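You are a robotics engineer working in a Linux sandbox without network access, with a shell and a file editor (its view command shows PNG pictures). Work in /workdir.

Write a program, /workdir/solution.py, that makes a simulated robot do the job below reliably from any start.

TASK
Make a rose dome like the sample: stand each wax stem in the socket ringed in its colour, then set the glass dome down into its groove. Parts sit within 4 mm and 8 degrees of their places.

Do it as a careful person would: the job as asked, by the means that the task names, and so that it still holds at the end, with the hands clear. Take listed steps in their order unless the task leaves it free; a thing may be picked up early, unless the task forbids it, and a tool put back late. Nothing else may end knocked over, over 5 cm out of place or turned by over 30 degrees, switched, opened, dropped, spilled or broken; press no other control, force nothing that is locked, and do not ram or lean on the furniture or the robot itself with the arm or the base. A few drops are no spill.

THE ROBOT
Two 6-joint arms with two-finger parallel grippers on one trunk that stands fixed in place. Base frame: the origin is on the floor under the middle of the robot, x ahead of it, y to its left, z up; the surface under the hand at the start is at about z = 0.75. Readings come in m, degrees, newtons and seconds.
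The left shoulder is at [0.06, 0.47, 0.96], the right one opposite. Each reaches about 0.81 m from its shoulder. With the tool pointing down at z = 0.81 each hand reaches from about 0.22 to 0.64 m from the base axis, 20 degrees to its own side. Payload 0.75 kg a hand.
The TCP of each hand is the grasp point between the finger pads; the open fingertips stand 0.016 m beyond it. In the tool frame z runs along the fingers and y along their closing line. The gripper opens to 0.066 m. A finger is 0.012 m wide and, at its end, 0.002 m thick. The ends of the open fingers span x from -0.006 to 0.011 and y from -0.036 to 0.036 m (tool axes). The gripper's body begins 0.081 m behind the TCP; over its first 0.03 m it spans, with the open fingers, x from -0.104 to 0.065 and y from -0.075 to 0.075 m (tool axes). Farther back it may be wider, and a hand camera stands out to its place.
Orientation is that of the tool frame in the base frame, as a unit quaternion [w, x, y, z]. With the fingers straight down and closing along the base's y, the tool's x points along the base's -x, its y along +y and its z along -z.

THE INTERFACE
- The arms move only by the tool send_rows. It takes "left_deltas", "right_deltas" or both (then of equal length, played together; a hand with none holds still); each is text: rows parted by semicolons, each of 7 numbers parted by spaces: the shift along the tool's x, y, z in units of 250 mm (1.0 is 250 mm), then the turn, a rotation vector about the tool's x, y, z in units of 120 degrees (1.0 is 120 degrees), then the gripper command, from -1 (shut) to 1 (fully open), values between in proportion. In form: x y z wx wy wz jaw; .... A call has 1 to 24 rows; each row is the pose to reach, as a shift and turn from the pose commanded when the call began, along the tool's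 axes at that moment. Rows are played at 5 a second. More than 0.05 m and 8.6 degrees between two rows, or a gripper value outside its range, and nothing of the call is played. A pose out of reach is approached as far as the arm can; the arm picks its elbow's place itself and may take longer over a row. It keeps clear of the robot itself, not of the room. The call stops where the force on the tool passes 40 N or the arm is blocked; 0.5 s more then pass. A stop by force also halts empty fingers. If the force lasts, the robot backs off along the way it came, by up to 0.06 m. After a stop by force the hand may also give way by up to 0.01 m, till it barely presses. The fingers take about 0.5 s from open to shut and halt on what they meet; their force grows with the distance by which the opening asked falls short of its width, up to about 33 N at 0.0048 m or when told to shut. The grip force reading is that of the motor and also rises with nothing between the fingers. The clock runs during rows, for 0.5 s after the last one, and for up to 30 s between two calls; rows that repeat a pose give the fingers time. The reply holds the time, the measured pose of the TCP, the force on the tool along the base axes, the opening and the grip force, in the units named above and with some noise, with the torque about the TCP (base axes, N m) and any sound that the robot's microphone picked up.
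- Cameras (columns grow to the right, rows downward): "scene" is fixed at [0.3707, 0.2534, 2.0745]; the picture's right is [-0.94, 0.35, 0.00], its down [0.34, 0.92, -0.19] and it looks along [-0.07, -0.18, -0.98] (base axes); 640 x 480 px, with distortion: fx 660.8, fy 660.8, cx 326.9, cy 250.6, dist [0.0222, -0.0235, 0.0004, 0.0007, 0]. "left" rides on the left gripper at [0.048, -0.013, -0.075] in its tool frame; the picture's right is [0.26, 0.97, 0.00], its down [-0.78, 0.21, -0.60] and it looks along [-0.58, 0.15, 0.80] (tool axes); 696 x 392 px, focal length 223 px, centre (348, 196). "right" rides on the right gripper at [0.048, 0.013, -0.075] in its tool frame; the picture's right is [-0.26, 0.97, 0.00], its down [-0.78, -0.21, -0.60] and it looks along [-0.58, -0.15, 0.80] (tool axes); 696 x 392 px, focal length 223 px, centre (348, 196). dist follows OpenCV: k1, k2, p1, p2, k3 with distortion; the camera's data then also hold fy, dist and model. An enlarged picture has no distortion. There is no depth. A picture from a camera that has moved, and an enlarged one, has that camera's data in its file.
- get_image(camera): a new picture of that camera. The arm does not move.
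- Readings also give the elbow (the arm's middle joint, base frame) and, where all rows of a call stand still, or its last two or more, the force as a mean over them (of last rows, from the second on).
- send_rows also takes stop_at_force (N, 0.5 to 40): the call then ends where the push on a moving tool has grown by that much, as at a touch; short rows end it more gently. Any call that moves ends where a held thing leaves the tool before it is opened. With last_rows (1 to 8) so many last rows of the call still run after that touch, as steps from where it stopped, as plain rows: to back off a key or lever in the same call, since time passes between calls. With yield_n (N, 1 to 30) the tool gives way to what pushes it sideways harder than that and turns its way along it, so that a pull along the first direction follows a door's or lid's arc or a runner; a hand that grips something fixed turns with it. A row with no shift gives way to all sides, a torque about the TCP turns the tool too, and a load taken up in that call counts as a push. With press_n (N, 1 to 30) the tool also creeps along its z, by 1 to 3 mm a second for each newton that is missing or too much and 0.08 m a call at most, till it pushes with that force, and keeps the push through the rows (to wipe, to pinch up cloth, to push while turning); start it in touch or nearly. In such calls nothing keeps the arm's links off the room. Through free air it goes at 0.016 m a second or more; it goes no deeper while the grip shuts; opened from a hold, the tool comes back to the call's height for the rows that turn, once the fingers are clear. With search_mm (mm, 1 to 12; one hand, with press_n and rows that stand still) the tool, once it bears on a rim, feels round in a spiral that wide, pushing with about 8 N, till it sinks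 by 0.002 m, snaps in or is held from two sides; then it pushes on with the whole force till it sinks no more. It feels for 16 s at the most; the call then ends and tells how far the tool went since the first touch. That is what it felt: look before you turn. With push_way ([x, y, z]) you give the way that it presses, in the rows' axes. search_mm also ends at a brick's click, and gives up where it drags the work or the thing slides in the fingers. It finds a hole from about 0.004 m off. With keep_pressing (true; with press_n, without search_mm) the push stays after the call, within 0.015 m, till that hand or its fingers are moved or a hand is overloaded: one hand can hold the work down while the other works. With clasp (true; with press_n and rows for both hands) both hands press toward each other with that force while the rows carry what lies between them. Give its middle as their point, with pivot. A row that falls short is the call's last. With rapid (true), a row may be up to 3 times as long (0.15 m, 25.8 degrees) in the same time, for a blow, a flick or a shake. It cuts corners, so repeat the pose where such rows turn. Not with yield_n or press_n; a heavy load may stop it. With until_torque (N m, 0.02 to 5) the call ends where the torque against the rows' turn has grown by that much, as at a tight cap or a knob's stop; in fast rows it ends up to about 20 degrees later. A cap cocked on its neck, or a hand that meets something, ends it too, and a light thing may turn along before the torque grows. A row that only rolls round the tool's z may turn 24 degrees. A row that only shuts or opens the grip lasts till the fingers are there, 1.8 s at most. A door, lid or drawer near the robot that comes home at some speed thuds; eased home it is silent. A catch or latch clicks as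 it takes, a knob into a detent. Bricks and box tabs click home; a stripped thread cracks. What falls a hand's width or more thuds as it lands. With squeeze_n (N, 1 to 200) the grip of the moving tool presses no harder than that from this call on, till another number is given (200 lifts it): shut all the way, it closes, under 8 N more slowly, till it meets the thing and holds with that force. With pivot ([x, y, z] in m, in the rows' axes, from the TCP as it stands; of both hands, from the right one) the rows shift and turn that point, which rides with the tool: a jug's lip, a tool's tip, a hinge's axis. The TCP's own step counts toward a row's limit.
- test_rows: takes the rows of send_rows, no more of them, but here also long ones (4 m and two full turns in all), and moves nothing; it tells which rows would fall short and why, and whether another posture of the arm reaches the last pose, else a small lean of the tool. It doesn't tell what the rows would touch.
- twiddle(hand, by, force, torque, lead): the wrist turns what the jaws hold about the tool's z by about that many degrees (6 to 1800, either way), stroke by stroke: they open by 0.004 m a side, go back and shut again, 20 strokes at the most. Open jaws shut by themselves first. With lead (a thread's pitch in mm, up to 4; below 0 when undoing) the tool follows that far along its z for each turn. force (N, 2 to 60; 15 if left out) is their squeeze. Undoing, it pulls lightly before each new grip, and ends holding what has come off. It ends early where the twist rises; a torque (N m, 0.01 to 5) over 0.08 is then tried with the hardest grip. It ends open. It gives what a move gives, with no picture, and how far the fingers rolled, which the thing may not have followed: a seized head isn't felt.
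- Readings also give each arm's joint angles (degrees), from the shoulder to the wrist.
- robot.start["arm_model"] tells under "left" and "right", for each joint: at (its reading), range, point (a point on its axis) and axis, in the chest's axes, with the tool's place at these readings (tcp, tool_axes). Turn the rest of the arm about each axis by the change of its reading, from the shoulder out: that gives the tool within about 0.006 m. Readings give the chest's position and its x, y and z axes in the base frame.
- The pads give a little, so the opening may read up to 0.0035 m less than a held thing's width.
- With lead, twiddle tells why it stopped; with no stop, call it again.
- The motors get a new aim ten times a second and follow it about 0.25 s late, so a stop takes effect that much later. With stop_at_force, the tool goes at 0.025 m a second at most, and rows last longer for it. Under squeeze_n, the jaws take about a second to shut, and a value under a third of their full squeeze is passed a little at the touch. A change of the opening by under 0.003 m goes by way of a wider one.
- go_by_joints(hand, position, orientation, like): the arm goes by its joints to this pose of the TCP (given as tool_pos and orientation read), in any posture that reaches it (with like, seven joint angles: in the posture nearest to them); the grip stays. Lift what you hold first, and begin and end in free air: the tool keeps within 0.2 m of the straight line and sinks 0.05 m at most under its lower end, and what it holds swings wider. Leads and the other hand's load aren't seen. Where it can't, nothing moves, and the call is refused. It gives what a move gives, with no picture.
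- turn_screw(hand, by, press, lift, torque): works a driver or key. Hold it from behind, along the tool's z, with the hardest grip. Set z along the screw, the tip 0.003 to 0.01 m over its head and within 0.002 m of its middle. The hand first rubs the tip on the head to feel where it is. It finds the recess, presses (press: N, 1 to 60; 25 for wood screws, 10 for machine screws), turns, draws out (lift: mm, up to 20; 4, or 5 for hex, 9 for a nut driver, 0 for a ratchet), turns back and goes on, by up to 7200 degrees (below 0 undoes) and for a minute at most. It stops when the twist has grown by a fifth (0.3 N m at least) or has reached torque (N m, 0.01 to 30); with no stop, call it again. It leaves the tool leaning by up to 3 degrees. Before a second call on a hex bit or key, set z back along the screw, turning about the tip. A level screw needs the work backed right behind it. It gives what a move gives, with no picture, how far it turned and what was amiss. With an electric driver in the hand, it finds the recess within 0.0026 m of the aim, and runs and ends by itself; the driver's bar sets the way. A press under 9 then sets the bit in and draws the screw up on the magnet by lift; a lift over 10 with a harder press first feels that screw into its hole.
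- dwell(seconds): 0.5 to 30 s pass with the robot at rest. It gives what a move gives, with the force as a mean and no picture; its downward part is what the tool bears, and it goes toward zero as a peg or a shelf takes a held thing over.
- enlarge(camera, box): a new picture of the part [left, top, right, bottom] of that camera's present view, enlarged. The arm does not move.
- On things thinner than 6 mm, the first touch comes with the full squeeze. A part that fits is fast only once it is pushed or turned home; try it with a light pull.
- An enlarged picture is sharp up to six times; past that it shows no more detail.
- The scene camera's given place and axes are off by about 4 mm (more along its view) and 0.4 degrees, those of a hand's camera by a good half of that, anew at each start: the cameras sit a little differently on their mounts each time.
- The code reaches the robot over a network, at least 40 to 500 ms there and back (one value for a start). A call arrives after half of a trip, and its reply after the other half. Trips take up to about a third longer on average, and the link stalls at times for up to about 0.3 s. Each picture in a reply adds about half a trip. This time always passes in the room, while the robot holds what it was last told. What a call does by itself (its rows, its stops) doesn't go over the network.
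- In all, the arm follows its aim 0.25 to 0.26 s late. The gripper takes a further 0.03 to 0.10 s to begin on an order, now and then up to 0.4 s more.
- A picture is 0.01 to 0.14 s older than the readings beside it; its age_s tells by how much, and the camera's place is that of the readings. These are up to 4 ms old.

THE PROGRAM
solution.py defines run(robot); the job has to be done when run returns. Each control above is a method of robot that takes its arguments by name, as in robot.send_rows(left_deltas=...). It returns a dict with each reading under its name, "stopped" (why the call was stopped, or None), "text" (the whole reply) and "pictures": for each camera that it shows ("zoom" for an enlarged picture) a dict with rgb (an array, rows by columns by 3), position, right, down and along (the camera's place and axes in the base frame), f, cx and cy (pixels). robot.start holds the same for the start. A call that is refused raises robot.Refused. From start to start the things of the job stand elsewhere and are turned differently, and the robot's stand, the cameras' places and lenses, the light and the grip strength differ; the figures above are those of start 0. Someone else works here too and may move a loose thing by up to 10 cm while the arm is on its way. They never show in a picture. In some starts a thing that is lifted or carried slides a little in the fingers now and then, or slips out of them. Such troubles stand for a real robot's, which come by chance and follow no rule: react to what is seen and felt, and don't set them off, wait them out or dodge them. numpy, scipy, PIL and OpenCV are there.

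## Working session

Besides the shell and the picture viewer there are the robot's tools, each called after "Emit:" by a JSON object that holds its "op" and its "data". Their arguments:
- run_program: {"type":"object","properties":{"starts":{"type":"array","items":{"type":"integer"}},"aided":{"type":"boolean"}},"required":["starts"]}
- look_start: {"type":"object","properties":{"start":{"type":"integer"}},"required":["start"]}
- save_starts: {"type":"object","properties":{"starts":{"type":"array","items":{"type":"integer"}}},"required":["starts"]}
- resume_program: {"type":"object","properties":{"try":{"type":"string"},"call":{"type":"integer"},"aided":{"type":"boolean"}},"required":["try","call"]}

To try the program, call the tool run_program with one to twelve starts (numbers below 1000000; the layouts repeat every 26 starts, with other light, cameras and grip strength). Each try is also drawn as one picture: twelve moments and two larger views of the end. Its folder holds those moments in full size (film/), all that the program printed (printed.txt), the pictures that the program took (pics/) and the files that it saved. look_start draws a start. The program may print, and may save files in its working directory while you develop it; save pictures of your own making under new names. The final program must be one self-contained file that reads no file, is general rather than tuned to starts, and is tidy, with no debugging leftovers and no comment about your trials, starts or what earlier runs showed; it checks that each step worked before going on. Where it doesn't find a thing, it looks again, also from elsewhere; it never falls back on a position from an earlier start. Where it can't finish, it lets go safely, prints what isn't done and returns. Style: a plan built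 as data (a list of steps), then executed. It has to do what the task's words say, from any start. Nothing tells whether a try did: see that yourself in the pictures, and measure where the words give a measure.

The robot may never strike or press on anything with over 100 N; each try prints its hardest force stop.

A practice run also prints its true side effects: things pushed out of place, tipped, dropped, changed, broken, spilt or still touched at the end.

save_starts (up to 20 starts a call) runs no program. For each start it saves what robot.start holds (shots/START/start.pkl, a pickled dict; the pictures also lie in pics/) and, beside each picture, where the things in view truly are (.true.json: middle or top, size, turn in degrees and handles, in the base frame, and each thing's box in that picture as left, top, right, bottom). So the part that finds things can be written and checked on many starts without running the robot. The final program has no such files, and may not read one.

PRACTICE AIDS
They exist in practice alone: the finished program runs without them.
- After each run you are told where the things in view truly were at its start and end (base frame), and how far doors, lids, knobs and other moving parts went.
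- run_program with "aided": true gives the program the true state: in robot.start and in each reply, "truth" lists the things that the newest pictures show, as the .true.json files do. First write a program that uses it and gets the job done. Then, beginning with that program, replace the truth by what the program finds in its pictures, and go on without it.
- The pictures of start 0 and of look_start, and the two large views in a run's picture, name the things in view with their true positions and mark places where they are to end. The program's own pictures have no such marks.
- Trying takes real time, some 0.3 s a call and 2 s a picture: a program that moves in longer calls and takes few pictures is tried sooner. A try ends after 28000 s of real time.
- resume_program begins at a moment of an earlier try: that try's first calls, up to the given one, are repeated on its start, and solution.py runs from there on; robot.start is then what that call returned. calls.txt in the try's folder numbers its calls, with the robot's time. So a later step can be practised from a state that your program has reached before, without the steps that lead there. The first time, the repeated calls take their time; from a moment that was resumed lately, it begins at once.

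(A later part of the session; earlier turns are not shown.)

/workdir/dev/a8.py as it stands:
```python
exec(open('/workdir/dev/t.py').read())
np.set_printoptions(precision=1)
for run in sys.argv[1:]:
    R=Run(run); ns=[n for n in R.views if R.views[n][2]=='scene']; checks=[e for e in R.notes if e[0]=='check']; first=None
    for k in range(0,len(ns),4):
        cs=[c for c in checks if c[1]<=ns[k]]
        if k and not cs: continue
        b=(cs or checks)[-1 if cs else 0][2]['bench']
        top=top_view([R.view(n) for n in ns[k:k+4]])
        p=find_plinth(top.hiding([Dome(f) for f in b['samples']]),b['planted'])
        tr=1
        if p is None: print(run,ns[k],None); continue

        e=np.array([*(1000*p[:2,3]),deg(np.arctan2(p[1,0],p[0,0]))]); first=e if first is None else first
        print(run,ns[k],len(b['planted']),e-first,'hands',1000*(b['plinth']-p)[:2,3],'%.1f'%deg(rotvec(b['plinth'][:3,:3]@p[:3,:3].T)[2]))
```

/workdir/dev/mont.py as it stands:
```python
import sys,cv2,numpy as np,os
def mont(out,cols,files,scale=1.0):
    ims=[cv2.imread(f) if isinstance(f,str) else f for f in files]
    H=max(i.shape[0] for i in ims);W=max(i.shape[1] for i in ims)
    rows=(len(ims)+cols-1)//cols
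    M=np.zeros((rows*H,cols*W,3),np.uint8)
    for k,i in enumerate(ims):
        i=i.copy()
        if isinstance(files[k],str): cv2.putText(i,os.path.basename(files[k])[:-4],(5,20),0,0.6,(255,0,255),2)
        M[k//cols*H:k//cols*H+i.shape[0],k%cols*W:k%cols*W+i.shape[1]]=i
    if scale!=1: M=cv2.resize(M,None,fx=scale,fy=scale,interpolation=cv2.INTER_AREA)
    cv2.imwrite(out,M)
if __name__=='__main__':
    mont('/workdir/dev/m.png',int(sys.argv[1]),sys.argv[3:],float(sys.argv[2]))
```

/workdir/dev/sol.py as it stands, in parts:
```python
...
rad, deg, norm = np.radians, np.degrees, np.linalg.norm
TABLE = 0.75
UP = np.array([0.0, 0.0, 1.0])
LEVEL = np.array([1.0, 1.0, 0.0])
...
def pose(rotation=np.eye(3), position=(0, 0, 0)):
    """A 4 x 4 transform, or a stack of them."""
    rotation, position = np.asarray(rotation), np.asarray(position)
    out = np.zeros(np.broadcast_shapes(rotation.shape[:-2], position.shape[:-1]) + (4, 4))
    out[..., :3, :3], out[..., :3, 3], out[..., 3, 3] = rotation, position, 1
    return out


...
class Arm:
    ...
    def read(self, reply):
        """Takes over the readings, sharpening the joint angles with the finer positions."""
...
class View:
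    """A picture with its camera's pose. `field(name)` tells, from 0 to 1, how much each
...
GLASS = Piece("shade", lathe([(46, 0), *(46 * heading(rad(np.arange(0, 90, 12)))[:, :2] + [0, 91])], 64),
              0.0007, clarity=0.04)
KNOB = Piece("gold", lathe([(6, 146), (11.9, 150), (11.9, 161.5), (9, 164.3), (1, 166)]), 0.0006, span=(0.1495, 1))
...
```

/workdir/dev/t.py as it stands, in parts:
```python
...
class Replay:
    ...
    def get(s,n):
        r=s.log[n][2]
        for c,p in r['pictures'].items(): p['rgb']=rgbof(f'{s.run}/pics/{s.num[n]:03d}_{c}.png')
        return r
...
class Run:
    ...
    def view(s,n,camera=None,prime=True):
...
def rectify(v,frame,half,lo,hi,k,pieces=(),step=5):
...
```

```bash
cd /workdir; ls dev; cat dev/hook.py dev/t.py dev/ed.py dev/vv.py
```

```text
a1.py
a2.py
a3.py
a3b.py
a4.py
a5.py
a6.py
a7.py
a8.py
a9.py
b1.py
b2.py
b3.py
base0.py
build.py
c1.py
c2.py
c3.py
c4.py
c5.py
cal.pkl
cal2.pkl
cal_data.py
cal_data2.py
cal_model.py
d1.py
ed.py
f1.py
f2.py
f3.py
f4.py
f5.py
f6.py
fake.py
g1.py
hook.py
ins.py
m.png
m1.png
mont.py
moves.py
ov0.png
ov1.png
ov2.png
overview.py
sets.pkl
sol.py
t.py
v.py
vv.py
x_cal.py
x_fric.py
x_one.py
x_ref.py
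x_settle.py
x_stop.py
x_survey.py


# ---- dev hook
import pickle as _pk, time as _tm, traceback as _tb, copy as _cp
np.set_printoptions(precision=1, suppress=True, linewidth=250)
LOG=[]; NOTES=[]
class _Spy:
    def __init__(s,robot):
        s._r=robot; s.Refused=robot.Refused; s.start=robot.start; s.n=0; s.truth=robot.start.get('truth'); s.t=0; s.last=None
        LOG.append(('start',{},s._strip(robot.start)))
    def _strip(s,r):
        r=dict(r); r['pictures']={c:{k:v for k,v in p.items() if k!='rgb'} for c,p in r.get('pictures',{}).items()}; return r
    def __getattr__(s,name):
        def call(**kw):
            try: r=getattr(s._r,name)(**kw)
            except s.Refused as e:
                LOG.append((name,kw,'refused: '+str(e))); _say('REFUSED',name,e); raise
            s.n+=1; s.t=r.get('t',s.t); s.last=r
            if r.get('truth'): s.truth=r['truth']
            for k in r:
                if 'sound' in k or 'hear' in k or 'short' in k: _say('SOUND',k,r[k])
            if r.get('stopped'): _say('STOPPED',r['stopped'])
            LOG.append((name,kw,s._strip(r))); return r
        return call
_TRACE=open('trace.txt','w')
def _say(*a): print('[%d %.0f]'%(SPY.n,SPY.t),*[str(x).replace('\n','') for x in a],file=_TRACE,flush=True)
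_crop=Eyes.crop
def _crop2(self,name,box):
    v=_crop(self,name,box); v.n=SPY.n
    NOTES.append(('view',SPY.n,name,v.camera.copy(),{k:(a.tip,a.opening,a.q) for k,a in self.arms.items()})); return v
Eyes.crop=_crop2
_fit=fit_outline
def fit_outline(views,pieces,guess,*a,**k):
    f=_fit(views,pieces,guess,*a,**k)
    if all(hasattr(v,'n') for v in views): NOTES.append(('fit',[(v.n,v.camera.copy()) for v in views],[vars(p) for p in pieces],guess,f.frame,f.support,a,k))
    return f
def checkpoint(rig,tag=''):
    b=rig.bench; d=dict(vars(b)); d['loose']=[(s.frame,s.colour) for s in b.loose]; d['samples']=[s.frame for s in b.samples]; d['dome']=b.dome and b.dome.frame
    NOTES.append(('check',SPY.n,_cp.deepcopy(dict(bench=d,arms=[{k:(v if k!='held' else v and vars(v)) for k,v in vars(a).items() if k!='robot'} for a in rig.arms],eyes={k:v for k,v in vars(rig.eyes).items() if k not in('robot','arms')},rig={k:v for k,v in vars(rig).items() if k not in('arms','eyes','bench')})),tag))
def _hold(h):
    h=h.frame; a=h[:3,2]; lean=deg(np.arctan2(-a[0],-a[2])); s=-h[0,3]/(a[0] or 1e-9)
    return 'lean %.0f place %.1f bite %.1f y %.1f'%(lean,1000*s,-1000*(h[2,3]+s*a[2]),1000*(h[1,3]+s*a[1]))
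def describe(g):
    if g is None: return 'none'
    return '%s %s %s cost %.2f open %.0f %s roll %.0f q %s'%(g.part.name,'direct' if g.direct else 'CARRY',g.arm.name,g.cost,1000*g.opening,_hold(g.held),deg(np.arcsin(g.tip[2,1])),deg(g.posture).round().astype(int))
def _wrap(owner,name,before=None,after=None):
    g=globals(); f=g.get(name) if owner is None else getattr(owner,name,None)
    if f is None: return
    def w(*a,**k):
        try: before and before(*a,**k)
        except Exception as e: _say('HOOK',name,repr(e))
        r=f(*a,**k)
        try: after and after(r,*a,**k)
        except Exception as e: _say('HOOK',name,repr(e))
        return r
    w.__name__=name
    if owner is None: g[name]=w
    else: setattr(owner,name,w)
def _near(rig,arm):
    p=arm.carried; c=[rig.bench.socket(n) for n in SOCKETS] if isinstance(p,Stem) else [rig.bench.plinth[:3,3]]
    return 'foot %s tilt %s'%(1000*min((p.foot-x for x in c),key=norm),deg(p.axis[:2]))
def _mk(tag): return lambda rig,*a,**k:(checkpoint(rig,tag),_say(tag.upper(),*[x for x in a if isinstance(x,str)]))
for _n in 'plant','cover','clear_hands','put_dome_back','dome_is_seated','check_planted','inspect','search','press_home','lay_down','set_down': _wrap(None,_n,_mk(_n))
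def _keep(r,rig,*a):
    global RIG; RIG=rig
_wrap(Rig,'__init__',None,_keep)
_wrap(Setback,'__init__',lambda e,*a:_say('  setback:',*a))
_wrap(None,'survey',None,lambda r,rig:_say('survey',1000*rig.bench.plinth[:2,3],'dome',rig.bench.dome and 1000*rig.bench.dome.foot[:2],[(s.colour[0],*(1000*s.middle[:2]).astype(int).tolist()) for s in rig.bench.loose]))
_wrap(Arm,'calibrate',None,lambda r,arm,s,p:len(s)>=10 and _say('cal',arm.name,1000*r))
_wrap(None,'planting_order',None,lambda r,rig:_say('order',r))
_wrap(None,'pick',lambda rig,g,*a:(checkpoint(rig,'pick'),_say(' pick',describe(g))),lambda r,rig,g,*a:_say('  held',_hold(g.arm.held),g.arm.opening))
for _c in Stem,Dome: _wrap(_c,'measure',None,lambda f,p,v,*a:_say('   measure',p.name,'d',1000*(f.frame[:3,3]-p.foot),'%.1f'%deg(angle_between(f.frame[:3,2],p.axis)),'z %.1f'%(1000*(f.frame[2,3]-TABLE)),f.support.ravel()))
_wrap(Rig,'sight_plinth',None,lambda r,rig,arm,reach,tilt=0:tilt or _say('    plinth',arm.name,1000*(r-rig.bench.plinth)[:3,3],'%.1f'%deg(rotvec(r[:3,:3]@rig.bench.plinth[:3,:3].T)[2]),[e for e in NOTES[-10:] if e[0]=='fit' and e[4] is r][0][5][0]))
_wrap(None,'sight_held',None,lambda r,rig,arm,*a,**k:_say('  sighted',r,_hold(arm.held),_near(rig,arm)))
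for _n in 'glide','settle': _wrap(Arm,_n,None,lambda r,arm,t,*a,_n=_n,**k:_say('     ',_n,1000*(arm.tip-t)[:3,3],_near(RIG,arm) if arm.held and norm((arm.carried.foot-RIG.bench.plinth[:3,3])[:2])<.035 else ''))
_wrap(None,'stands_in_socket',None,lambda r,b,s,*a:_say('  stands',s,r))
_wrap(None,'sink',None,lambda r,*a:_say('  sink',r))
def _last(frame):
    e=[e for e in NOTES[-14:] if e[0]=='fit' and e[4] is frame]; NOTES.extend(e[:1])
_wrap(None,'fit_plinth',None,lambda r,*a:_last(r[0]))
_wrap(Dome,'measure',None,lambda r,*a:_last(r.frame))
_wrap(None,'sight_held',lambda rig,*a:checkpoint(rig,'sight'))
_run=run
def run(robot):
    global SPY
    SPY=_Spy(robot); t=_tm.time(); c=_tm.process_time()
    try: _run(SPY)
    except Exception: _say(_tb.format_exc().replace('\n',' | ')); print(_tb.format_exc()[-300:])
    finally:
        _pk.dump((LOG,NOTES),open('log.pkl','wb')); print('real %.0f s, cpu %.0f s'%(_tm.time()-t,_tm.process_time()-c))
import sys,glob,json,pickle,os
sys.path.insert(0,'/workdir/dev')
exec(''.join(open(p).read() for p in sorted(glob.glob('/workdir/src/*.py'))))
from mont import mont
np.set_printoptions(precision=4,suppress=True,linewidth=200)
def loadlog(run):
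    LOG,NOTES=pickle.load(open(f'{run}/log.pkl','rb')); return LOG,NOTES
def rgbof(f): return cv2.imread(f)[:,:,::-1].copy()
class Replay:
    class Refused(Exception): pass
    def __init__(s,run):
        s.run=run; s.log,s.notes=loadlog(run); s.log=[e for e in s.log if not isinstance(e[2],str)]; s.n=0
        nums=sorted({int(os.path.basename(f).split('_')[0]) for f in glob.glob(f'{run}/pics/*.png')})
        s.num=dict(zip([i for i,e in enumerate(s.log) if e[2]['pictures']],nums)); s.start=s.get(0)
    def get(s,n):
        r=s.log[n][2]
        for c,p in r['pictures'].items(): p['rgb']=rgbof(f'{s.run}/pics/{s.num[n]:03d}_{c}.png')
        return r
    def __getattr__(s,name):
        def call(**kw):
            s.n+=1; assert s.log[s.n][0]==name,(s.n,name,s.log[s.n][0]); return s.get(s.n)
        return call
def show(view): return np.clip(view.rgb[:,:,::-1],0,255).astype(np.uint8).copy()
def dots(im,px,c=(255,0,0),r=1):
    for u in np.atleast_2d(px): 
        if np.all(abs(u)<5000): cv2.circle(im,tuple(np.round(u).astype(int)),r,c,-1)
NAMES={'red':'red wax rose stem','pink':'pink wax rose stem','yellow':'yellow wax rose stem','green':'green leaf sprig'}
def true(truth,name): return [t for t in truth if name in t['name']]
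def draw(im,view,pieces,frame,c=(255,0,0)):
    for p in pieces:
        cv2.polylines(im,[cv2.convexHull(np.round(16*np.clip(view.project(apply(frame,p.corners if hasattr(p,'corners') else p)),-5000,5000)).astype(np.int32))],True,c,1,cv2.LINE_AA,4)
def shot_truth(n): return sum((json.load(open(f))['things'] for f in sorted(glob.glob(f'/workdir/shots/{n%26}/pics/*.true.json'))),[])
class Run:
    def __init__(s,run):
        if not run.startswith('runs'): run='runs/'+run
        s.r=r=Replay(run); s.notes=r.notes; s.log=r.log; s.views={e[1]:e for e in s.notes if e[0]=='view'}; s.fits=[e for e in s.notes if e[0]=='fit']
        s.eyes=Eyes.__new__(Eyes); s.eyes.whites={k:[] for k in('scene','left','right')}; s.cache={}; s.primed=set()
    def view(s,n,camera=None,prime=True):
        _,_,name,cam,a=s.views[n]
        if prime and name not in s.primed:
            s.primed.add(name)
            for m in [m for m in s.views if s.views[m][2]==name][:6]: s.view(m,prime=False)
        p=s.r.get(n)['pictures']['zoom']; v=View(p.pop('rgb').astype(np.float32),cam if camera is None else camera,p['f'],p['cx'],p['cy']); v.n=n; v.name=name
        if a is not None:
            if not isinstance(a,dict): a={name:a}
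            for b in a.values(): v.hide([apply(b[0],piece) for piece in finger_solids(b[1])])
            if name in a: v.tip,v.opening,v.q=a[name]
        s.eyes.balance(name,v); return v
    def fitims(s,e,guess=False):
        out=[]
        for k,(n,cam) in enumerate(e[1]):
            v=s.view(n,cam); im=show(v); P=[p['corners'] for p in e[2]]
            if guess: draw(im,v,P,e[3],(0,200,255))
            draw(im,v,P,e[4])
            if hasattr(v,'tip'): draw(im,v,finger_solids(v.opening),v.tip,(0,0,255))
            cv2.putText(im,'%d %s %s'%(n,v.name,np.round(e[5][k],2)),(5,18),0,.55,(255,0,255),2); out.append(im)
        return out
    def lastfits(s,material=None):
        d={}
        for e in s.fits:
            if material is None or e[2][-1]['material'] in material: d[(tuple(n for n,_ in e[1]),len(e[2])>3)]=e
        return list(d.values())
def rectify(v,frame,half,lo,hi,k,pieces=(),step=5):
    ax=frame[:3,2]; ac=unit(np.cross(ax,frame[:3,3]+ax*(lo+hi)/2000-v.origin))
    X,Z=np.meshgrid(np.arange(-half*k,half*k)/k,hi-np.arange((hi-lo)*k)/k)
    src=v.project(frame[:3,3]+(X[...,None]*ac+Z[...,None]*ax)/1000).astype(np.float32)
    im=show(v); draw(im,v,pieces,frame); im=cv2.remap(im,src,None,cv2.INTER_CUBIC)
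    for z in range(lo//step*step,hi+1,step):
        y=int((hi-z)*k); cv2.putText(im,str(z),(0,y+4),0,.35,(255,0,255),1)
        for x in range(-half//step*step,half+1,step): cv2.circle(im,(int((x+half)*k),y),1,(0,0,255),-1)
    return im

def restore(rig,d):
    b=rig.bench; vars(b).update(d['bench']); b.loose=[Stem(*x) for x in b.loose]; b.samples=[Dome(f) for f in b.samples]; b.dome=None if b.dome is None else Dome(b.dome)
    for a,x in zip(rig.arms,d['arms']):
        vars(a).update(x); h=x['held']; a.held=h and (Stem(**h) if 'colour' in h else Dome(**h))
    vars(rig.eyes).update(d['eyes']); vars(rig).update(d['rig'])
def rigat(run,n):
    r=Replay(run if run.startswith('runs') else 'runs/'+run); rig=Rig(r); e=[e for e in r.notes if e[0]=='check' and e[1]<=n][-1]; restore(rig,e[2]); r.n=e[1]; return rig
_h=open('/workdir/dev/hook.py').read(); exec(_h[_h.index('def _hold'):_h.index('def _wrap')])
import glob
def sub(part,old,new,count=1):
    p=glob.glob('/workdir/src/%s*.py'%part)[0]; s=open(p).read()
    assert s.count(old)>=1,(p,old[:70]); assert count!=1 or s.count(old)==1,('many',p,old[:70])
    open(p,'w').write(s.replace(old,new))
def cut(part,start,end,new):
    p=glob.glob('/workdir/src/%s*.py'%part)[0]; s=open(p).read()
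    assert s.count(start)==1,(p,start,s.count(start)); i=s.index(start); j=len(s) if end is None else s.index(end,i+1)
    open(p,'w').write(s[:i]+new+s[j:])
# vv.py cols scale [raw] [f] run:n,n ...
exec(open('/workdir/dev/t.py').read())
ims=[]
for arg in sys.argv[3:]:
    if ':' not in arg: continue
    run,ns=arg.split(':'); R=Run(run)
    for n in [n for r in ns.split(',') for n in range(int(r.split('-')[0]),int(r.split('-')[-1])+1) if n in R.views]:
        v=R.view(n); im=show(v); last={}
        for e in R.fits:
            for k,(m,cam) in enumerate(e[1]):
                if m==n: last[(e[2][0]['material'],e[2][-1]['material'],len(e[2])>3)]=(e,cam,k)
        txt='%s %d %s'%(run[9:],n,v.name)
        if hasattr(v,'tip') and 'f' in sys.argv: draw(im,v,finger_solids(v.opening),v.tip,(0,0,255))
        if 'raw' not in sys.argv:
            for e,cam,k in last.values(): v.camera=cam; draw(im,v,[p['corners'] for p in e[2]],e[4]); txt+=' '+str(np.round(e[5][k][:2],1))
        cv2.putText(im,txt,(5,18),0,.55,(255,0,255),2); ims.append(im)
mont('dev/m.png',int(sys.argv[1]),ims,float(sys.argv[2]))
```

```bash
cd /workdir; ls runs | grep 019; sed -n '/COVER/,$p' runs/019_start50/trace.txt | head -90 | cut -c1-210
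```

```text
019_start28
019_start29
019_start30
019_start31
019_start33
019_start34
019_start35
019_start37
019_start42
019_start43
019_start47
019_start50
[660 1063] COVER
[670 1073] survey [484.1  31.5] dome [ 526.4 -136.2] []
[682 1092]    measure dome d [-2.1 -1.1  3.4] 0.4 z 3.4 [0.9 0.3 0.9 0.3]
[682 1092]   setback: the dome is not where it was seen
[682 1092] CLEAR_HANDS
[688 1101] COVER
[694 1104] survey [484.1  31.4] dome [ 526.4 -136.2] []
[706 1125]    measure dome d [ 1.7 -3.2  4.5] 0.4 z 4.5 [0.8 0.2 0.9 0.3]
[706 1125]   setback: the dome is not where it was seen
[706 1125] CLEAR_HANDS
[714 1138] COVER
[720 1141] survey [484.1  31.5] dome [ 526.3 -136.2] []
[730 1158]    measure dome d [-1.7 -1.9  2.7] 0.8 z 2.7 [0.9 0.3 0.9 0.4]
[730 1158]  pick dome direct right cost 0.35 open 66 lean -45 place 155.5 bite 11.0 y 0.0 roll 0 q [ 49  21  94 -50  43 -99]
[738 1171]       glide [-3.  -2.2 -1.4] 
[739 1173]       settle [ 1.1 -0.1  0.2] 
[740 1174]       glide [-1.2  0.  -1.9] 
[744 1182]       glide [ 0.3 -1.2 -3.3] 
[744 1182]   held lean -45 place 152.4 bite 11.3 y 0.0 0.0233
[745 1185]       glide [-1.3 -0.9 -2.7] 
[746 1187]       glide [ 0.1 -2.4 -3.1] foot [ -0.2  -3.2 116.2] tilt [0.  0.3]
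[754 1207]     plinth left [-0.3  0.6  0.5] -0.8 [0.  0.3 0.  1.  1.  0.1 1. ]
[758 1211]    measure dome d [2.3 4.5 0.4] 2.1 z 144.5 [0.8 0.2 0.8 0.7]
[758 1211]   sighted True lean -43 place 152.7 bite 12.3 y 0.1 foot [  1.9   3.1 116.5] tilt [-1.  -1.6]
[759 1213]       glide [ 0.6 -1.1 -3.6] foot [  0.7  -1.3 106.4] tilt [-0.   0.1]
[760 1215]       settle [ 0.2  0.6 -0.6] foot [ -0.4   0.3 109.5] tilt [0.3 0.1]
[763 1217]     plinth left [-0.2  0.6  0.3] 0.0 [0.  0.4 0.  1.  1.  0.  1. ]
[767 1221]    measure dome d [-0.8 -2.   3.4] 0.4 z 141.0 [0.8 0.  1.  0.7]
[767 1221]   sighted True lean -43 place 150.7 bite 14.3 y 0.8 foot [ -0.9  -1.4 113. ] tilt [0.1 0.5]
[768 1225]       glide [ 0.1 -0.7 -3.2] foot [ 0.1 -1.8 66.9] tilt [0.  0.5]
[769 1226]       settle [-0.2  0.7  1.2] foot [ 0.7  1.2 71.1] tilt [-0.3 -0.2]
[772 1229]     plinth left [-0.1  0.4  0.4] -0.1 [0.  0.3 0.  1.  1.  0.  1. ]
[776 1233]    measure dome d [-0.1  0.9  0. ] 0.2 z 101.4 [0.7 0.  1.  0.7]
[776 1233]   sighted True lean -43 place 150.7 bite 14.2 y 0.5 foot [ 1.   2.2 73.4] tilt [-0.4 -0.7]
[777 1237]       glide [-0.5  0.6 -0.5] foot [-0.5  0.7  5.5] tilt [-0.  -0.1]
[777 1237]       settle [-0.5  0.6 -0.5] foot [-0.5  0.7  5.5] tilt [-0.  -0.1]
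[780 1240]     plinth left [-0.5  0.6  0.3] 0.1 [0.  0.  0.  1.  1.  0.  0.6]
[784 1244]    measure dome d [ 2.   1.2 -0.7] 0.7 z 31.0 [0.8 0.  1.  0.8]
[784 1244]   sighted True lean -43 place 151.0 bite 13.5 y 0.5 foot [1.1 2.3 3. ] tilt [-0.5 -0.6]
[785 1248]       glide [ 1.4  1.3 10.1] foot [  3.7   2.6 -11. ] tilt [-0.9 -0.5]
[785 1248]   setback: the dome does not go down into its groove
[785 1248] CLEAR_HANDS
[793 1260] PUT_DOME_BACK
[794 1263]       glide [ 0.5 -0.6 -2.9] foot [  5.2   2.3 113.2] tilt [-0.9 -0.3]
[795 1266]       glide [ 0.1  2.3 -1.2] 
[796 1269]       glide [ 0.2 -0.1 -1.4] 
[798 1275]       glide [0.1 0.2 0.1] 
[802 1282]       glide [ 0.7 -0.4  0.6] 
[806 1287] COVER
[812 1290] survey [484.9  31.1] dome [ 526.2 -139. ] []
[822 1308]    measure dome d [-2.  -1.5  2.2] 0.8 z 2.2 [0.9 0.3 1.  0.4]
[822 1308]  pick dome direct right cost 0.24 open 66 lean -45 place 155.5 bite 11.0 y 0.0 roll 0 q [ 44  15 103 134 -30  64]
[830 1321]       glide [-1.8 -0.6 -1.1] 
[832 1324]       settle [0.3 0.1 0.3] 
[833 1326]       glide [-0.8 -0.5 -1.6] 
[837 1334]       glide [ 0.4 -0.4 -5.2] 
[837 1334]   held lean -45 place 153.0 bite 11.6 y 0.0 0.0233
[838 1337]       glide [-0.6 -0.6 -4.1] 
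[839 1339]       glide [-0.8 -1.9 -4.2] foot [ -1.2  -3.  114.8] tilt [0.  0.3]
[840 1346] REFUSED go_by_joints it found no way there; nothing moved
[848 1357]     plinth left [-0.1 -0.2  0.3] 1.2 [0.5 0.7 0.9 1.  1.  0.  1. ]
[852 1361]    measure dome d [2.5 1.9 4. ] 1.7 z 146.7 [0.6 0.  1.  0.7]
[852 1361]   sighted True lean -43 place 150.3 bite 13.5 y 0.9 foot [  1.4   0.5 118.7] tilt [-1.2 -1. ]
[853 1364]       glide [-0.2 -0.7 -2.8] foot [ -0.6  -1.3 107.2] tilt [0.2 0.2]
[854 1365]       settle [ 0.  -0.4 -0.9] foot [ -0.3  -0.7 109.1] tilt [0.1 0.1]
[857 1368]     plinth left [-0.1 -0.3  0.4] 0.0 [0.5 0.7 0.9 1.  1.  0.  1. ]
[861 1371]    measure dome d [-1.3  0.5  0.2] 0.4 z 137.6 [0.6 0.  1.  0.8]
[861 1371]   sighted True lean -44 place 150.4 bite 13.8 y 0.8 foot [ -0.9   0.3 109.6] tilt [ 0.5 -0.2]
[862 1375]       glide [ 0.3 -0.2 -2.3] foot [ 0.1 -0.3 67.7] tilt [0.1 0. ]
[864 1378]       settle [ 0.1 -1.  -0.9] foot [-0.3 -1.3 69.2] tilt [0.2 0.1]
[867 1380]     plinth left [-0.1 -0.1 -0.2] 0.0 [1.  0.7 0.9 0.9 0.9 0.  1. ]
[871 1384]    measure dome d [-0.4  0.5 -0.1] 0.2 z 99.7 [0.5 0.  1.  0.8]
[871 1384]   sighted True lean -44 place 150.5 bite 13.9 y 0.6 foot [-0.3  0.1 71.7] tilt [ 0.1 -0.2]
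[872 1389]       glide [ 0.1 -0.3  0.2] foot [-0.3 -0.4  6.2] tilt [0.1 0. ]
[872 1389]       settle [ 0.1 -0.3  0.2] foot [-0.3 -0.4  6.2] tilt [0.1 0. ]
[875 1391]     plinth left [ 0.  -0.1 -0.2] -0.2 [0.  0.1 0.9 1.  1.  0.  0.9]
[879 1395]    measure dome d [-2.   3.2 -2.5] 1.3 z 29.9 [0.8 0.2 0.8 0.9]
[879 1395]   sighted True lean -44 place 151.8 bite 12.0 y 0.2 foot [-2.8  3.2  1.9] tilt [ 1.3 -0.8]
[880 1399]       glide [0.5 3.5 8.9] foot [  1.3   5.6 -12.2] tilt [-0.3 -0.8]
[880 1399]   setback: the dome does not go down into its groove
[880 1399] CLEAR_HANDS
[885 1406] REFUSED go_by_joints it found no way there; nothing moved
[890 1413] PUT_DOME_BACK
[891 1417]       glide [-0.6  0.1 -3.3] foot [  0.2   5.2 112.7] tilt [-0.  -0.6]
[892 1419]       glide [ 0.7  1.  -2.1] 
[893 1422]       glide [ 0.7 -1.2 -1. ] 
[895 1429]       glide [ 0.7 -0.2 -0.8] 
[899 1435]       glide [ 1.8 -1.2 -0. ] 
[900 1438]       glide [1.4 1.1 1.1] 
[902 1442] COVER
```

```bash
cd /workdir; cat dev/d1.py; cat dev/a9.py | head -60; cat dev/mont.py
```

```text
exec(open('/workdir/dev/t.py').read())
np.set_printoptions(precision=2,sign=' ',floatmode='fixed')
R=Run(sys.argv[1]); h=sys.argv[2]; a=Arm(R.r,h); lo,hi=map(int,sys.argv[3:5])
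cmd=a.command
for n,(name,kw,r) in enumerate(R.log):
    if name=='go_by_joints' and kw['hand']==h:
        w,x,y,z=kw['orientation']; cmd=pose(Rotation.from_quat([x,y,z,w]).as_matrix(),kw['position'])
    if name=='send_rows' and h+'_deltas' in kw:
        row=np.array(kw[h+'_deltas'].split(';')[-1].split(),float); cmd=cmd@pose(rot(row[3:6]*rad(120)),row[:3]*.25)
    if h+'_tool_pos' in r:
        q0=a.q; a.read(r)
        if lo<=n<=hi:
            c=a.joints_for(cmd@a.tip_mount,a.q); sag,band=a.friction(a.q)
            print(n,name[:5],'%.1f'%r['t'],'dq',deg(a.q-q0),'(cmd+sag-q)/band',(c+sag-a.q)/band,r[h+'_opening'],r[h+'_finger_force'],r[h+'_ft_force'])
print(deg(band))
import sys,json; sys.path.insert(0,'dev')
exec(open('dev/a8.py').read().split("E=[o for")[0])
E=[o for o in D if o['n']==0 and o['h']=='right']
x=least_squares(lambda y:np.r_[np.concatenate([resid(o,y*sg)*[4,4,3,10,10,20] for o in E]),y],np.zeros(24),max_nfev=5).x*sg
p,R=tool('right',rad([51.3,13.09,84.41,.05,83.41,50.98]),x);c=p+R@(CP['right']+x[6:9]);C=R@Rot.from_rotvec(x[9:12]).as_matrix()@CR['right']
sc=[o for o in out if o['n']==0 and o['h']=='scene'][0]
ims=[]
glass=[(46,0),(46,95),(44,107),(38,118),(28,127),(14,133)];knob=[(8.5,135),(12,145),(12,160),(8,165),(1,167)]
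for n,(Rc,pc),box in (('013',(C,c),(230,30,460,380)),('009',(sc['R'],sc['p']+[.445,-.02,.778]),(160,40,540,420))):
    pic=json.load(open(f'runs/004_start0/pics/{n}_zoom.json'));im=cv2.imread(f'runs/004_start0/pics/{n}_zoom.png')
    im=cv2.resize(im,None,fx=2,fy=2,interpolation=cv2.INTER_CUBIC)
    for r,z in glass+knob:
        for u in pj(pic,Rc,pc,circ(np.array([.491,-.17,.75+z/1000]),r/1000,60 if r>13 else 24)): cv2.circle(im,tuple((2*u+.5).round().astype(int)),1,(255,0,0),-1)
    ims.append(im[2*box[1]:2*box[3],2*box[0]:2*box[2]])
mont('dev/m.png',2,ims[::-1])
import sys,cv2,numpy as np,os
def mont(out,cols,files,scale=1.0):
    ims=[cv2.imread(f) if isinstance(f,str) else f for f in files]
    H=max(i.shape[0] for i in ims);W=max(i.shape[1] for i in ims)
    rows=(len(ims)+cols-1)//cols
    M=np.zeros((rows*H,cols*W,3),np.uint8)
    for k,i in enumerate(ims):
        i=i.copy()
        if isinstance(files[k],str): cv2.putText(i,os.path.basename(files[k])[:-4],(5,20),0,0.6,(255,0,255),2)
        M[k//cols*H:k//cols*H+i.shape[0],k%cols*W:k%cols*W+i.shape[1]]=i
    if scale!=1: M=cv2.resize(M,None,fx=scale,fy=scale,interpolation=cv2.INTER_AREA)
    cv2.imwrite(out,M)
if __name__=='__main__':
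    mont('/workdir/dev/m.png',int(sys.argv[1]),sys.argv[3:],float(sys.argv[2]))
```

```bash
cd /workdir; python3 dev/vv.py 2 1.2 raw 019_start50:671-682,755-758,781-784
```

```text
(no output)
```

View /workdir/dev/m.png

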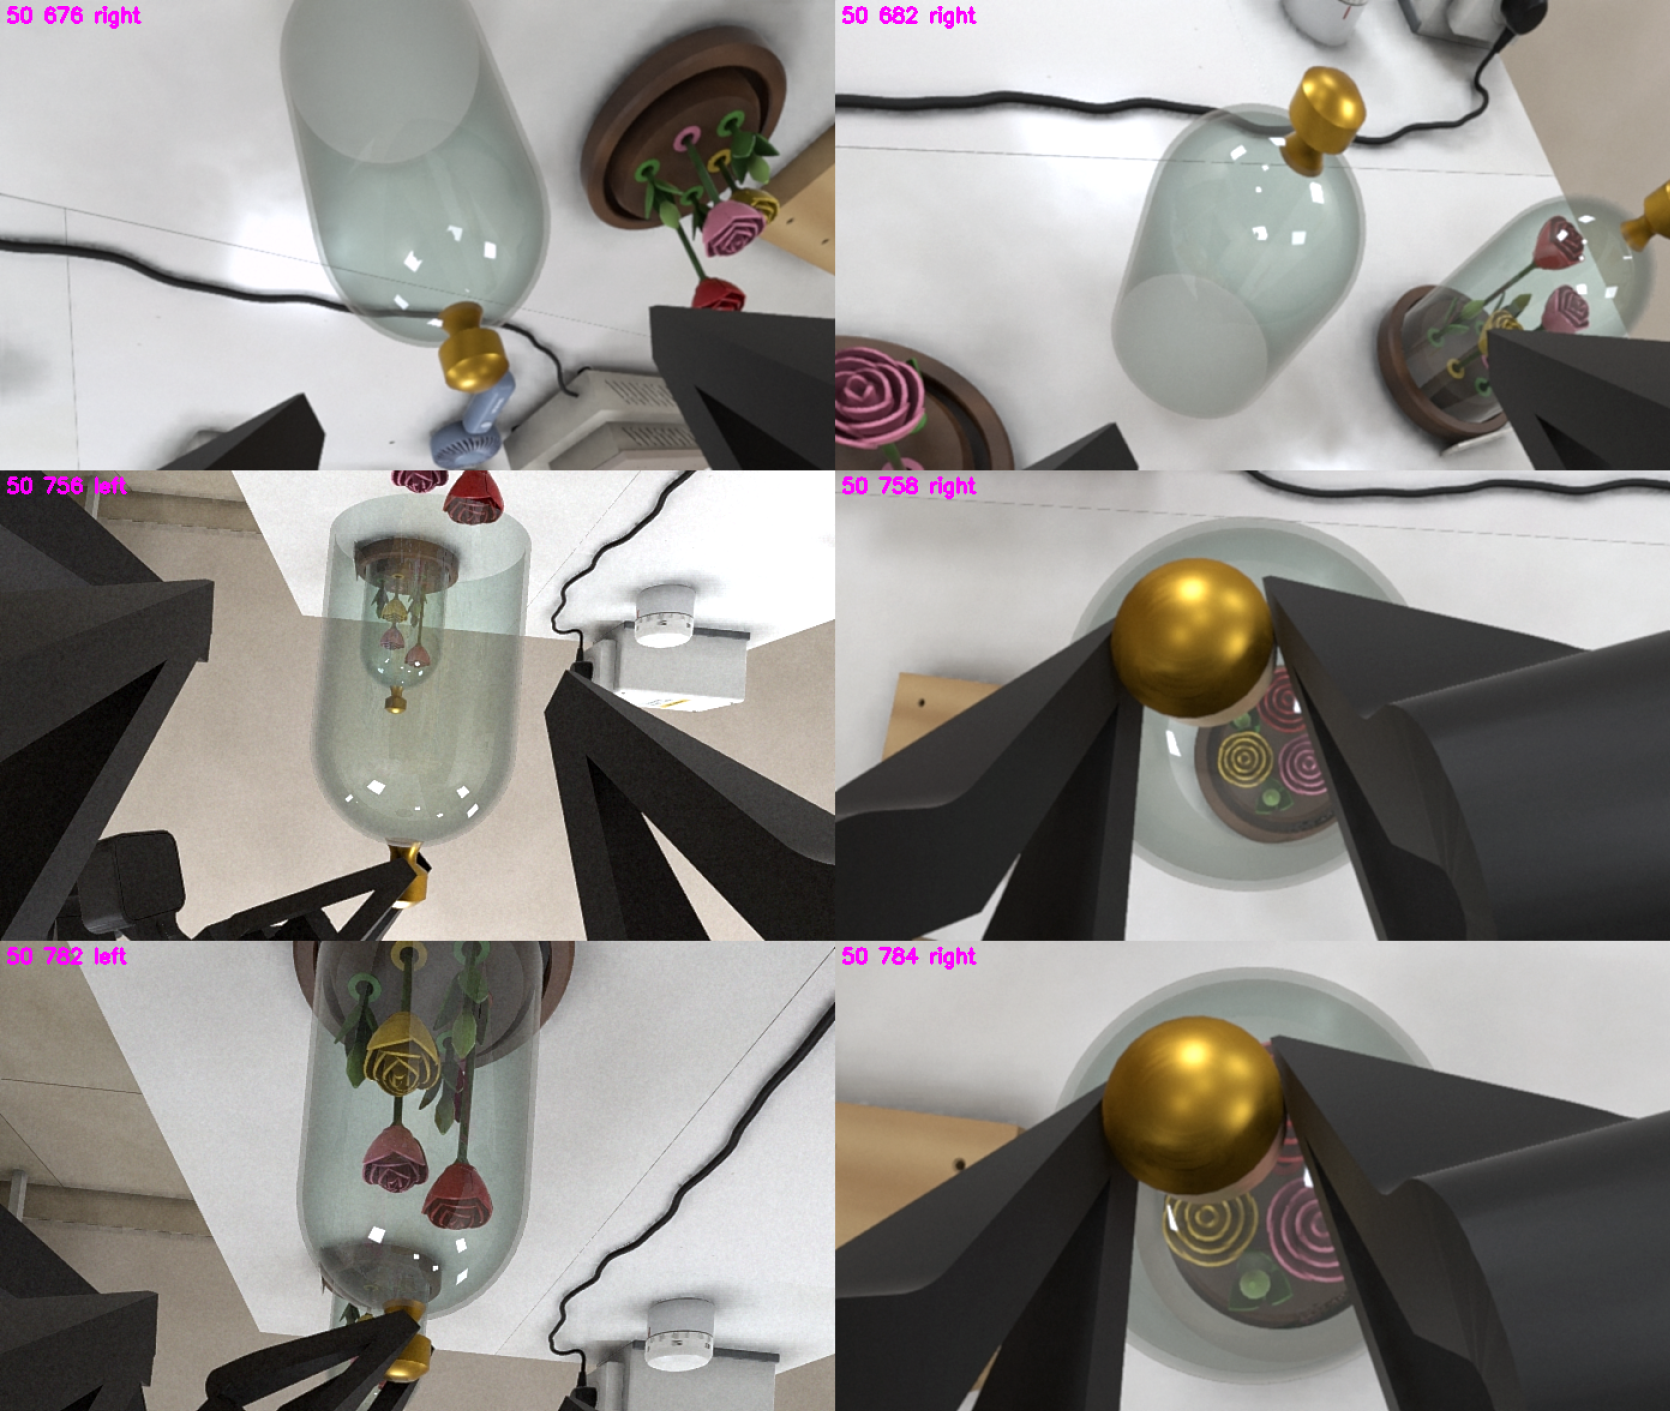

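```bash
cd /workdir; cat > dev/h1.py <<'EOF'
exec(open('/workdir/dev/t.py').read())
import re
def truth_at(R,n,name):
    for k in range(n,-1,-1):
        t=[t for t in (R.log[k][2].get('truth') or []) if t['name']==name]
        if t: return t[0],k
def dome_sets():
    out=[]
    for run in sorted(glob.glob('runs/019_*')):
        R=Run(run); seen=set()
        for e in R.fits:
            if e[2][0]['material']=='shade' and len(e[2])==2:
                key=tuple(n for n,_ in e[1])
                if key in seen: continue
                seen.add(key); t,k=truth_at(R,key[-1],DN)
                out.append(dict(run=run,views=e[1],guess=e[3],truth=t,k=k,args=e[6]))
    return out
if __name__=='__main__':
    R=Run('019_start50'); print([t for t in R.log[676][2]['truth']])
EOF
python3 dev/h1.py
```

```text
[{'name': 'yellow wax rose stem', 'centre': [0.486, 0.047, 0.795], 'size': [0.03, 0.03, 0.07], 'yaw': 44.0, 'tilt': 1, 'foot_top_z': [0.76, 0.83]}, {'name': 'pink wax rose stem', 'centre': [0.487, 0.012, 0.806], 'size': [0.03, 0.03, 0.092], 'yaw': 59.0, 'tilt': 2, 'foot_top_z': [0.759, 0.853]}, {'name': 'red wax rose stem', 'centre': [0.516, 0.027, 0.817], 'size': [0.03, 0.03, 0.114], 'yaw': -42.0, 'tilt': 3, 'foot_top_z': [0.759, 0.875]}, {'name': 'green leaf sprig', 'centre': [0.51, 0.005, 0.791], 'size': [0.021, 0.022, 0.062], 'yaw': -49.0, 'tilt': 0, 'foot_top_z': [0.76, 0.822]}, {'name': 'green leaf sprig', 'centre': [0.468, 0.028, 0.791], 'size': [0.021, 0.022, 0.062], 'yaw': -98.0, 'tilt': 0, 'foot_top_z': [0.76, 0.822]}, {'name': 'green leaf sprig', 'centre': [0.511, 0.051, 0.791], 'size': [0.021, 0.022, 0.062], 'yaw': -44.0, 'tilt': 0, 'foot_top_z': [0.76, 0.822]}, {'name': 'glass dome', 'centre': [0.537, -0.139, 0.833], 'size': [0.094, 0.092, 0.167], 'yaw': -45.0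, 'tilt': 0, 'foot_top_z': [0.75, 0.917]}, {'name': 'finished sample', 'centre': [0.489, -0.315, 0.838], 'size': [0.116, 0.118, 0.177], 'yaw': -90.0, 'tilt': 0, 'foot_top_z': [0.75, 0.927]}, {'name': 'walnut plinth', 'centre': [0.495, 0.03, 0.764], 'size': [0.116, 0.116, 0.028], 'yaw': -91.0, 'tilt': 0, 'foot_top_z': [0.75, 0.778]}, {'name': 'warming plate cord', 'centre': [0.699, -0.19, 0.757], 'corners': [[0.763, -0.508, 0.761], [0.734, 0.165, 0.78], [0.734, 0.165, 0.78], [0.724, -0.491, 0.763]], 'top_z': 0.782}, {'name': 'dial', 'centre': [0.8, -0.34, 0.798], 'moves': 'turns', 'axis': [0.0, 0.0, -1.0], 'pivot': [0.8, -0.34, 0.789], 'now': 0.0, 'shut_open': [0.0, 355.0]}, {'name': 'kitchen timer', 'centre': [0.8, -0.34, 0.767], 'size': [0.062, 0.062, 0.034], 'yaw': -90.0, 'tilt': 0, 'foot_top_z': [0.75, 0.784]}]
```

```bash
cd /workdir; cat > dev/h1.py <<'EOF'
exec(open('/workdir/dev/t.py').read())
def truth_at(R,n,name):
    for k in range(n,-1,-1):
        t=[t for t in (R.log[k][2].get('truth') or []) if t['name']==name]
        if t: return t[0],k
out=[]
for run in sorted(glob.glob('runs/019_*')):
    R=Run(run); seen=set(); checks=[e for e in R.notes if e[0]=='check']
    for e in R.fits:
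        if e[2][0]['material']=='shade' and len(e[2])==2:
            key=tuple(n for n,_ in e[1])
            if key in seen: continue
            seen.add(key); t,k=truth_at(R,key[-1],'glass dome'); p,_=truth_at(R,key[-1],'walnut plinth')
            c=[c for c in checks if c[1]<=key[0]][-1]
            pl=c[2]['bench']['plinth']; held=any(a['held'] for a in c[2]['arms']) and c[3]=='sight'
            kind='last' if len(key)==1 else 'held' if held else 'seated' if c[3]=='dome_is_seated' else 'table'
            vs=[R.view(n,cam) for n,cam in e[1]]
            out.append(dict(run=run,key=key,kind=kind,views=[(np.clip(v.rgb,0,255).astype(np.uint8),v.camera,v.f,v.centre+.5,v.seen.astype(np.uint8)) for v in vs],guess=e[3],middle=np.array(t['centre'])-p['centre']+pl[:3,3]-[0,0,.014],tilt=t['tilt'],args=e[6],plinth=pl,fresh=k==key[-1]))
pickle.dump(out,open('/tmp/domes.pkl','wb'))
import collections; print(collections.Counter((o['run'],o['kind']) for o in out))
EOF
python3 dev/h1.py
cat > dev/h2.py <<'EOF'
exec(open('/workdir/dev/t.py').read())
D=pickle.load(open('/tmp/domes.pkl','rb'))
def views(o):
    out=[]
    for rgb,cam,f,c,seen in o['views']:
        v=View(rgb.astype(np.float32),cam,f,*c); v.seen=seen.astype(np.float32); out.append(v)
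    return out
EOF
cat > /tmp/x.py <<'EOF'
exec(open('/workdir/dev/h2.py').read())
ims=[]; runs=set()
for o in D:
    if o['kind']=='table' and o['run'] not in runs and o['tilt']==0 and norm(o['middle'][:2]-o['guess'][:2,3])<.005:
        runs.add(o['run'])
        fr=pose(position=o['middle']*LEVEL+TABLE*UP)
        for v in views(o)[:1]: ims.append(rectify(v,fr,60,-40,175,4,[GLASS,KNOB],20))
mont('dev/m.png',4,ims,1)
EOF
python3 /tmp/x.py
```

```text
Counter({('runs/019_start30', 'held'): 16, ('runs/019_start33', 'held'): 16, ('runs/019_start35', 'held'): 16, ('runs/019_start43', 'seated'): 16, ('runs/019_start29', 'held'): 12, ('runs/019_start37', 'held'): 12, ('runs/019_start50', 'held'): 12, ('runs/019_start28', 'held'): 8, ('runs/019_start50', 'seated'): 7, ('runs/019_start28', 'table'): 6, ('runs/019_start29', 'table'): 6, ('runs/019_start30', 'table'): 6, ('runs/019_start33', 'table'): 6, ('runs/019_start35', 'table'): 6, ('runs/019_start37', 'table'): 6, ('runs/019_start50', 'table'): 5, ('runs/019_start30', 'last'): 4, ('runs/019_start33', 'last'): 4, ('runs/019_start35', 'last'): 4, ('runs/019_start43', 'held'): 4, ('runs/019_start29', 'last'): 3, ('runs/019_start37', 'last'): 3, ('runs/019_start50', 'last'): 3, ('runs/019_start28', 'last'): 2, ('runs/019_start43', 'table'): 2, ('runs/019_start43', 'last'): 2})
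```

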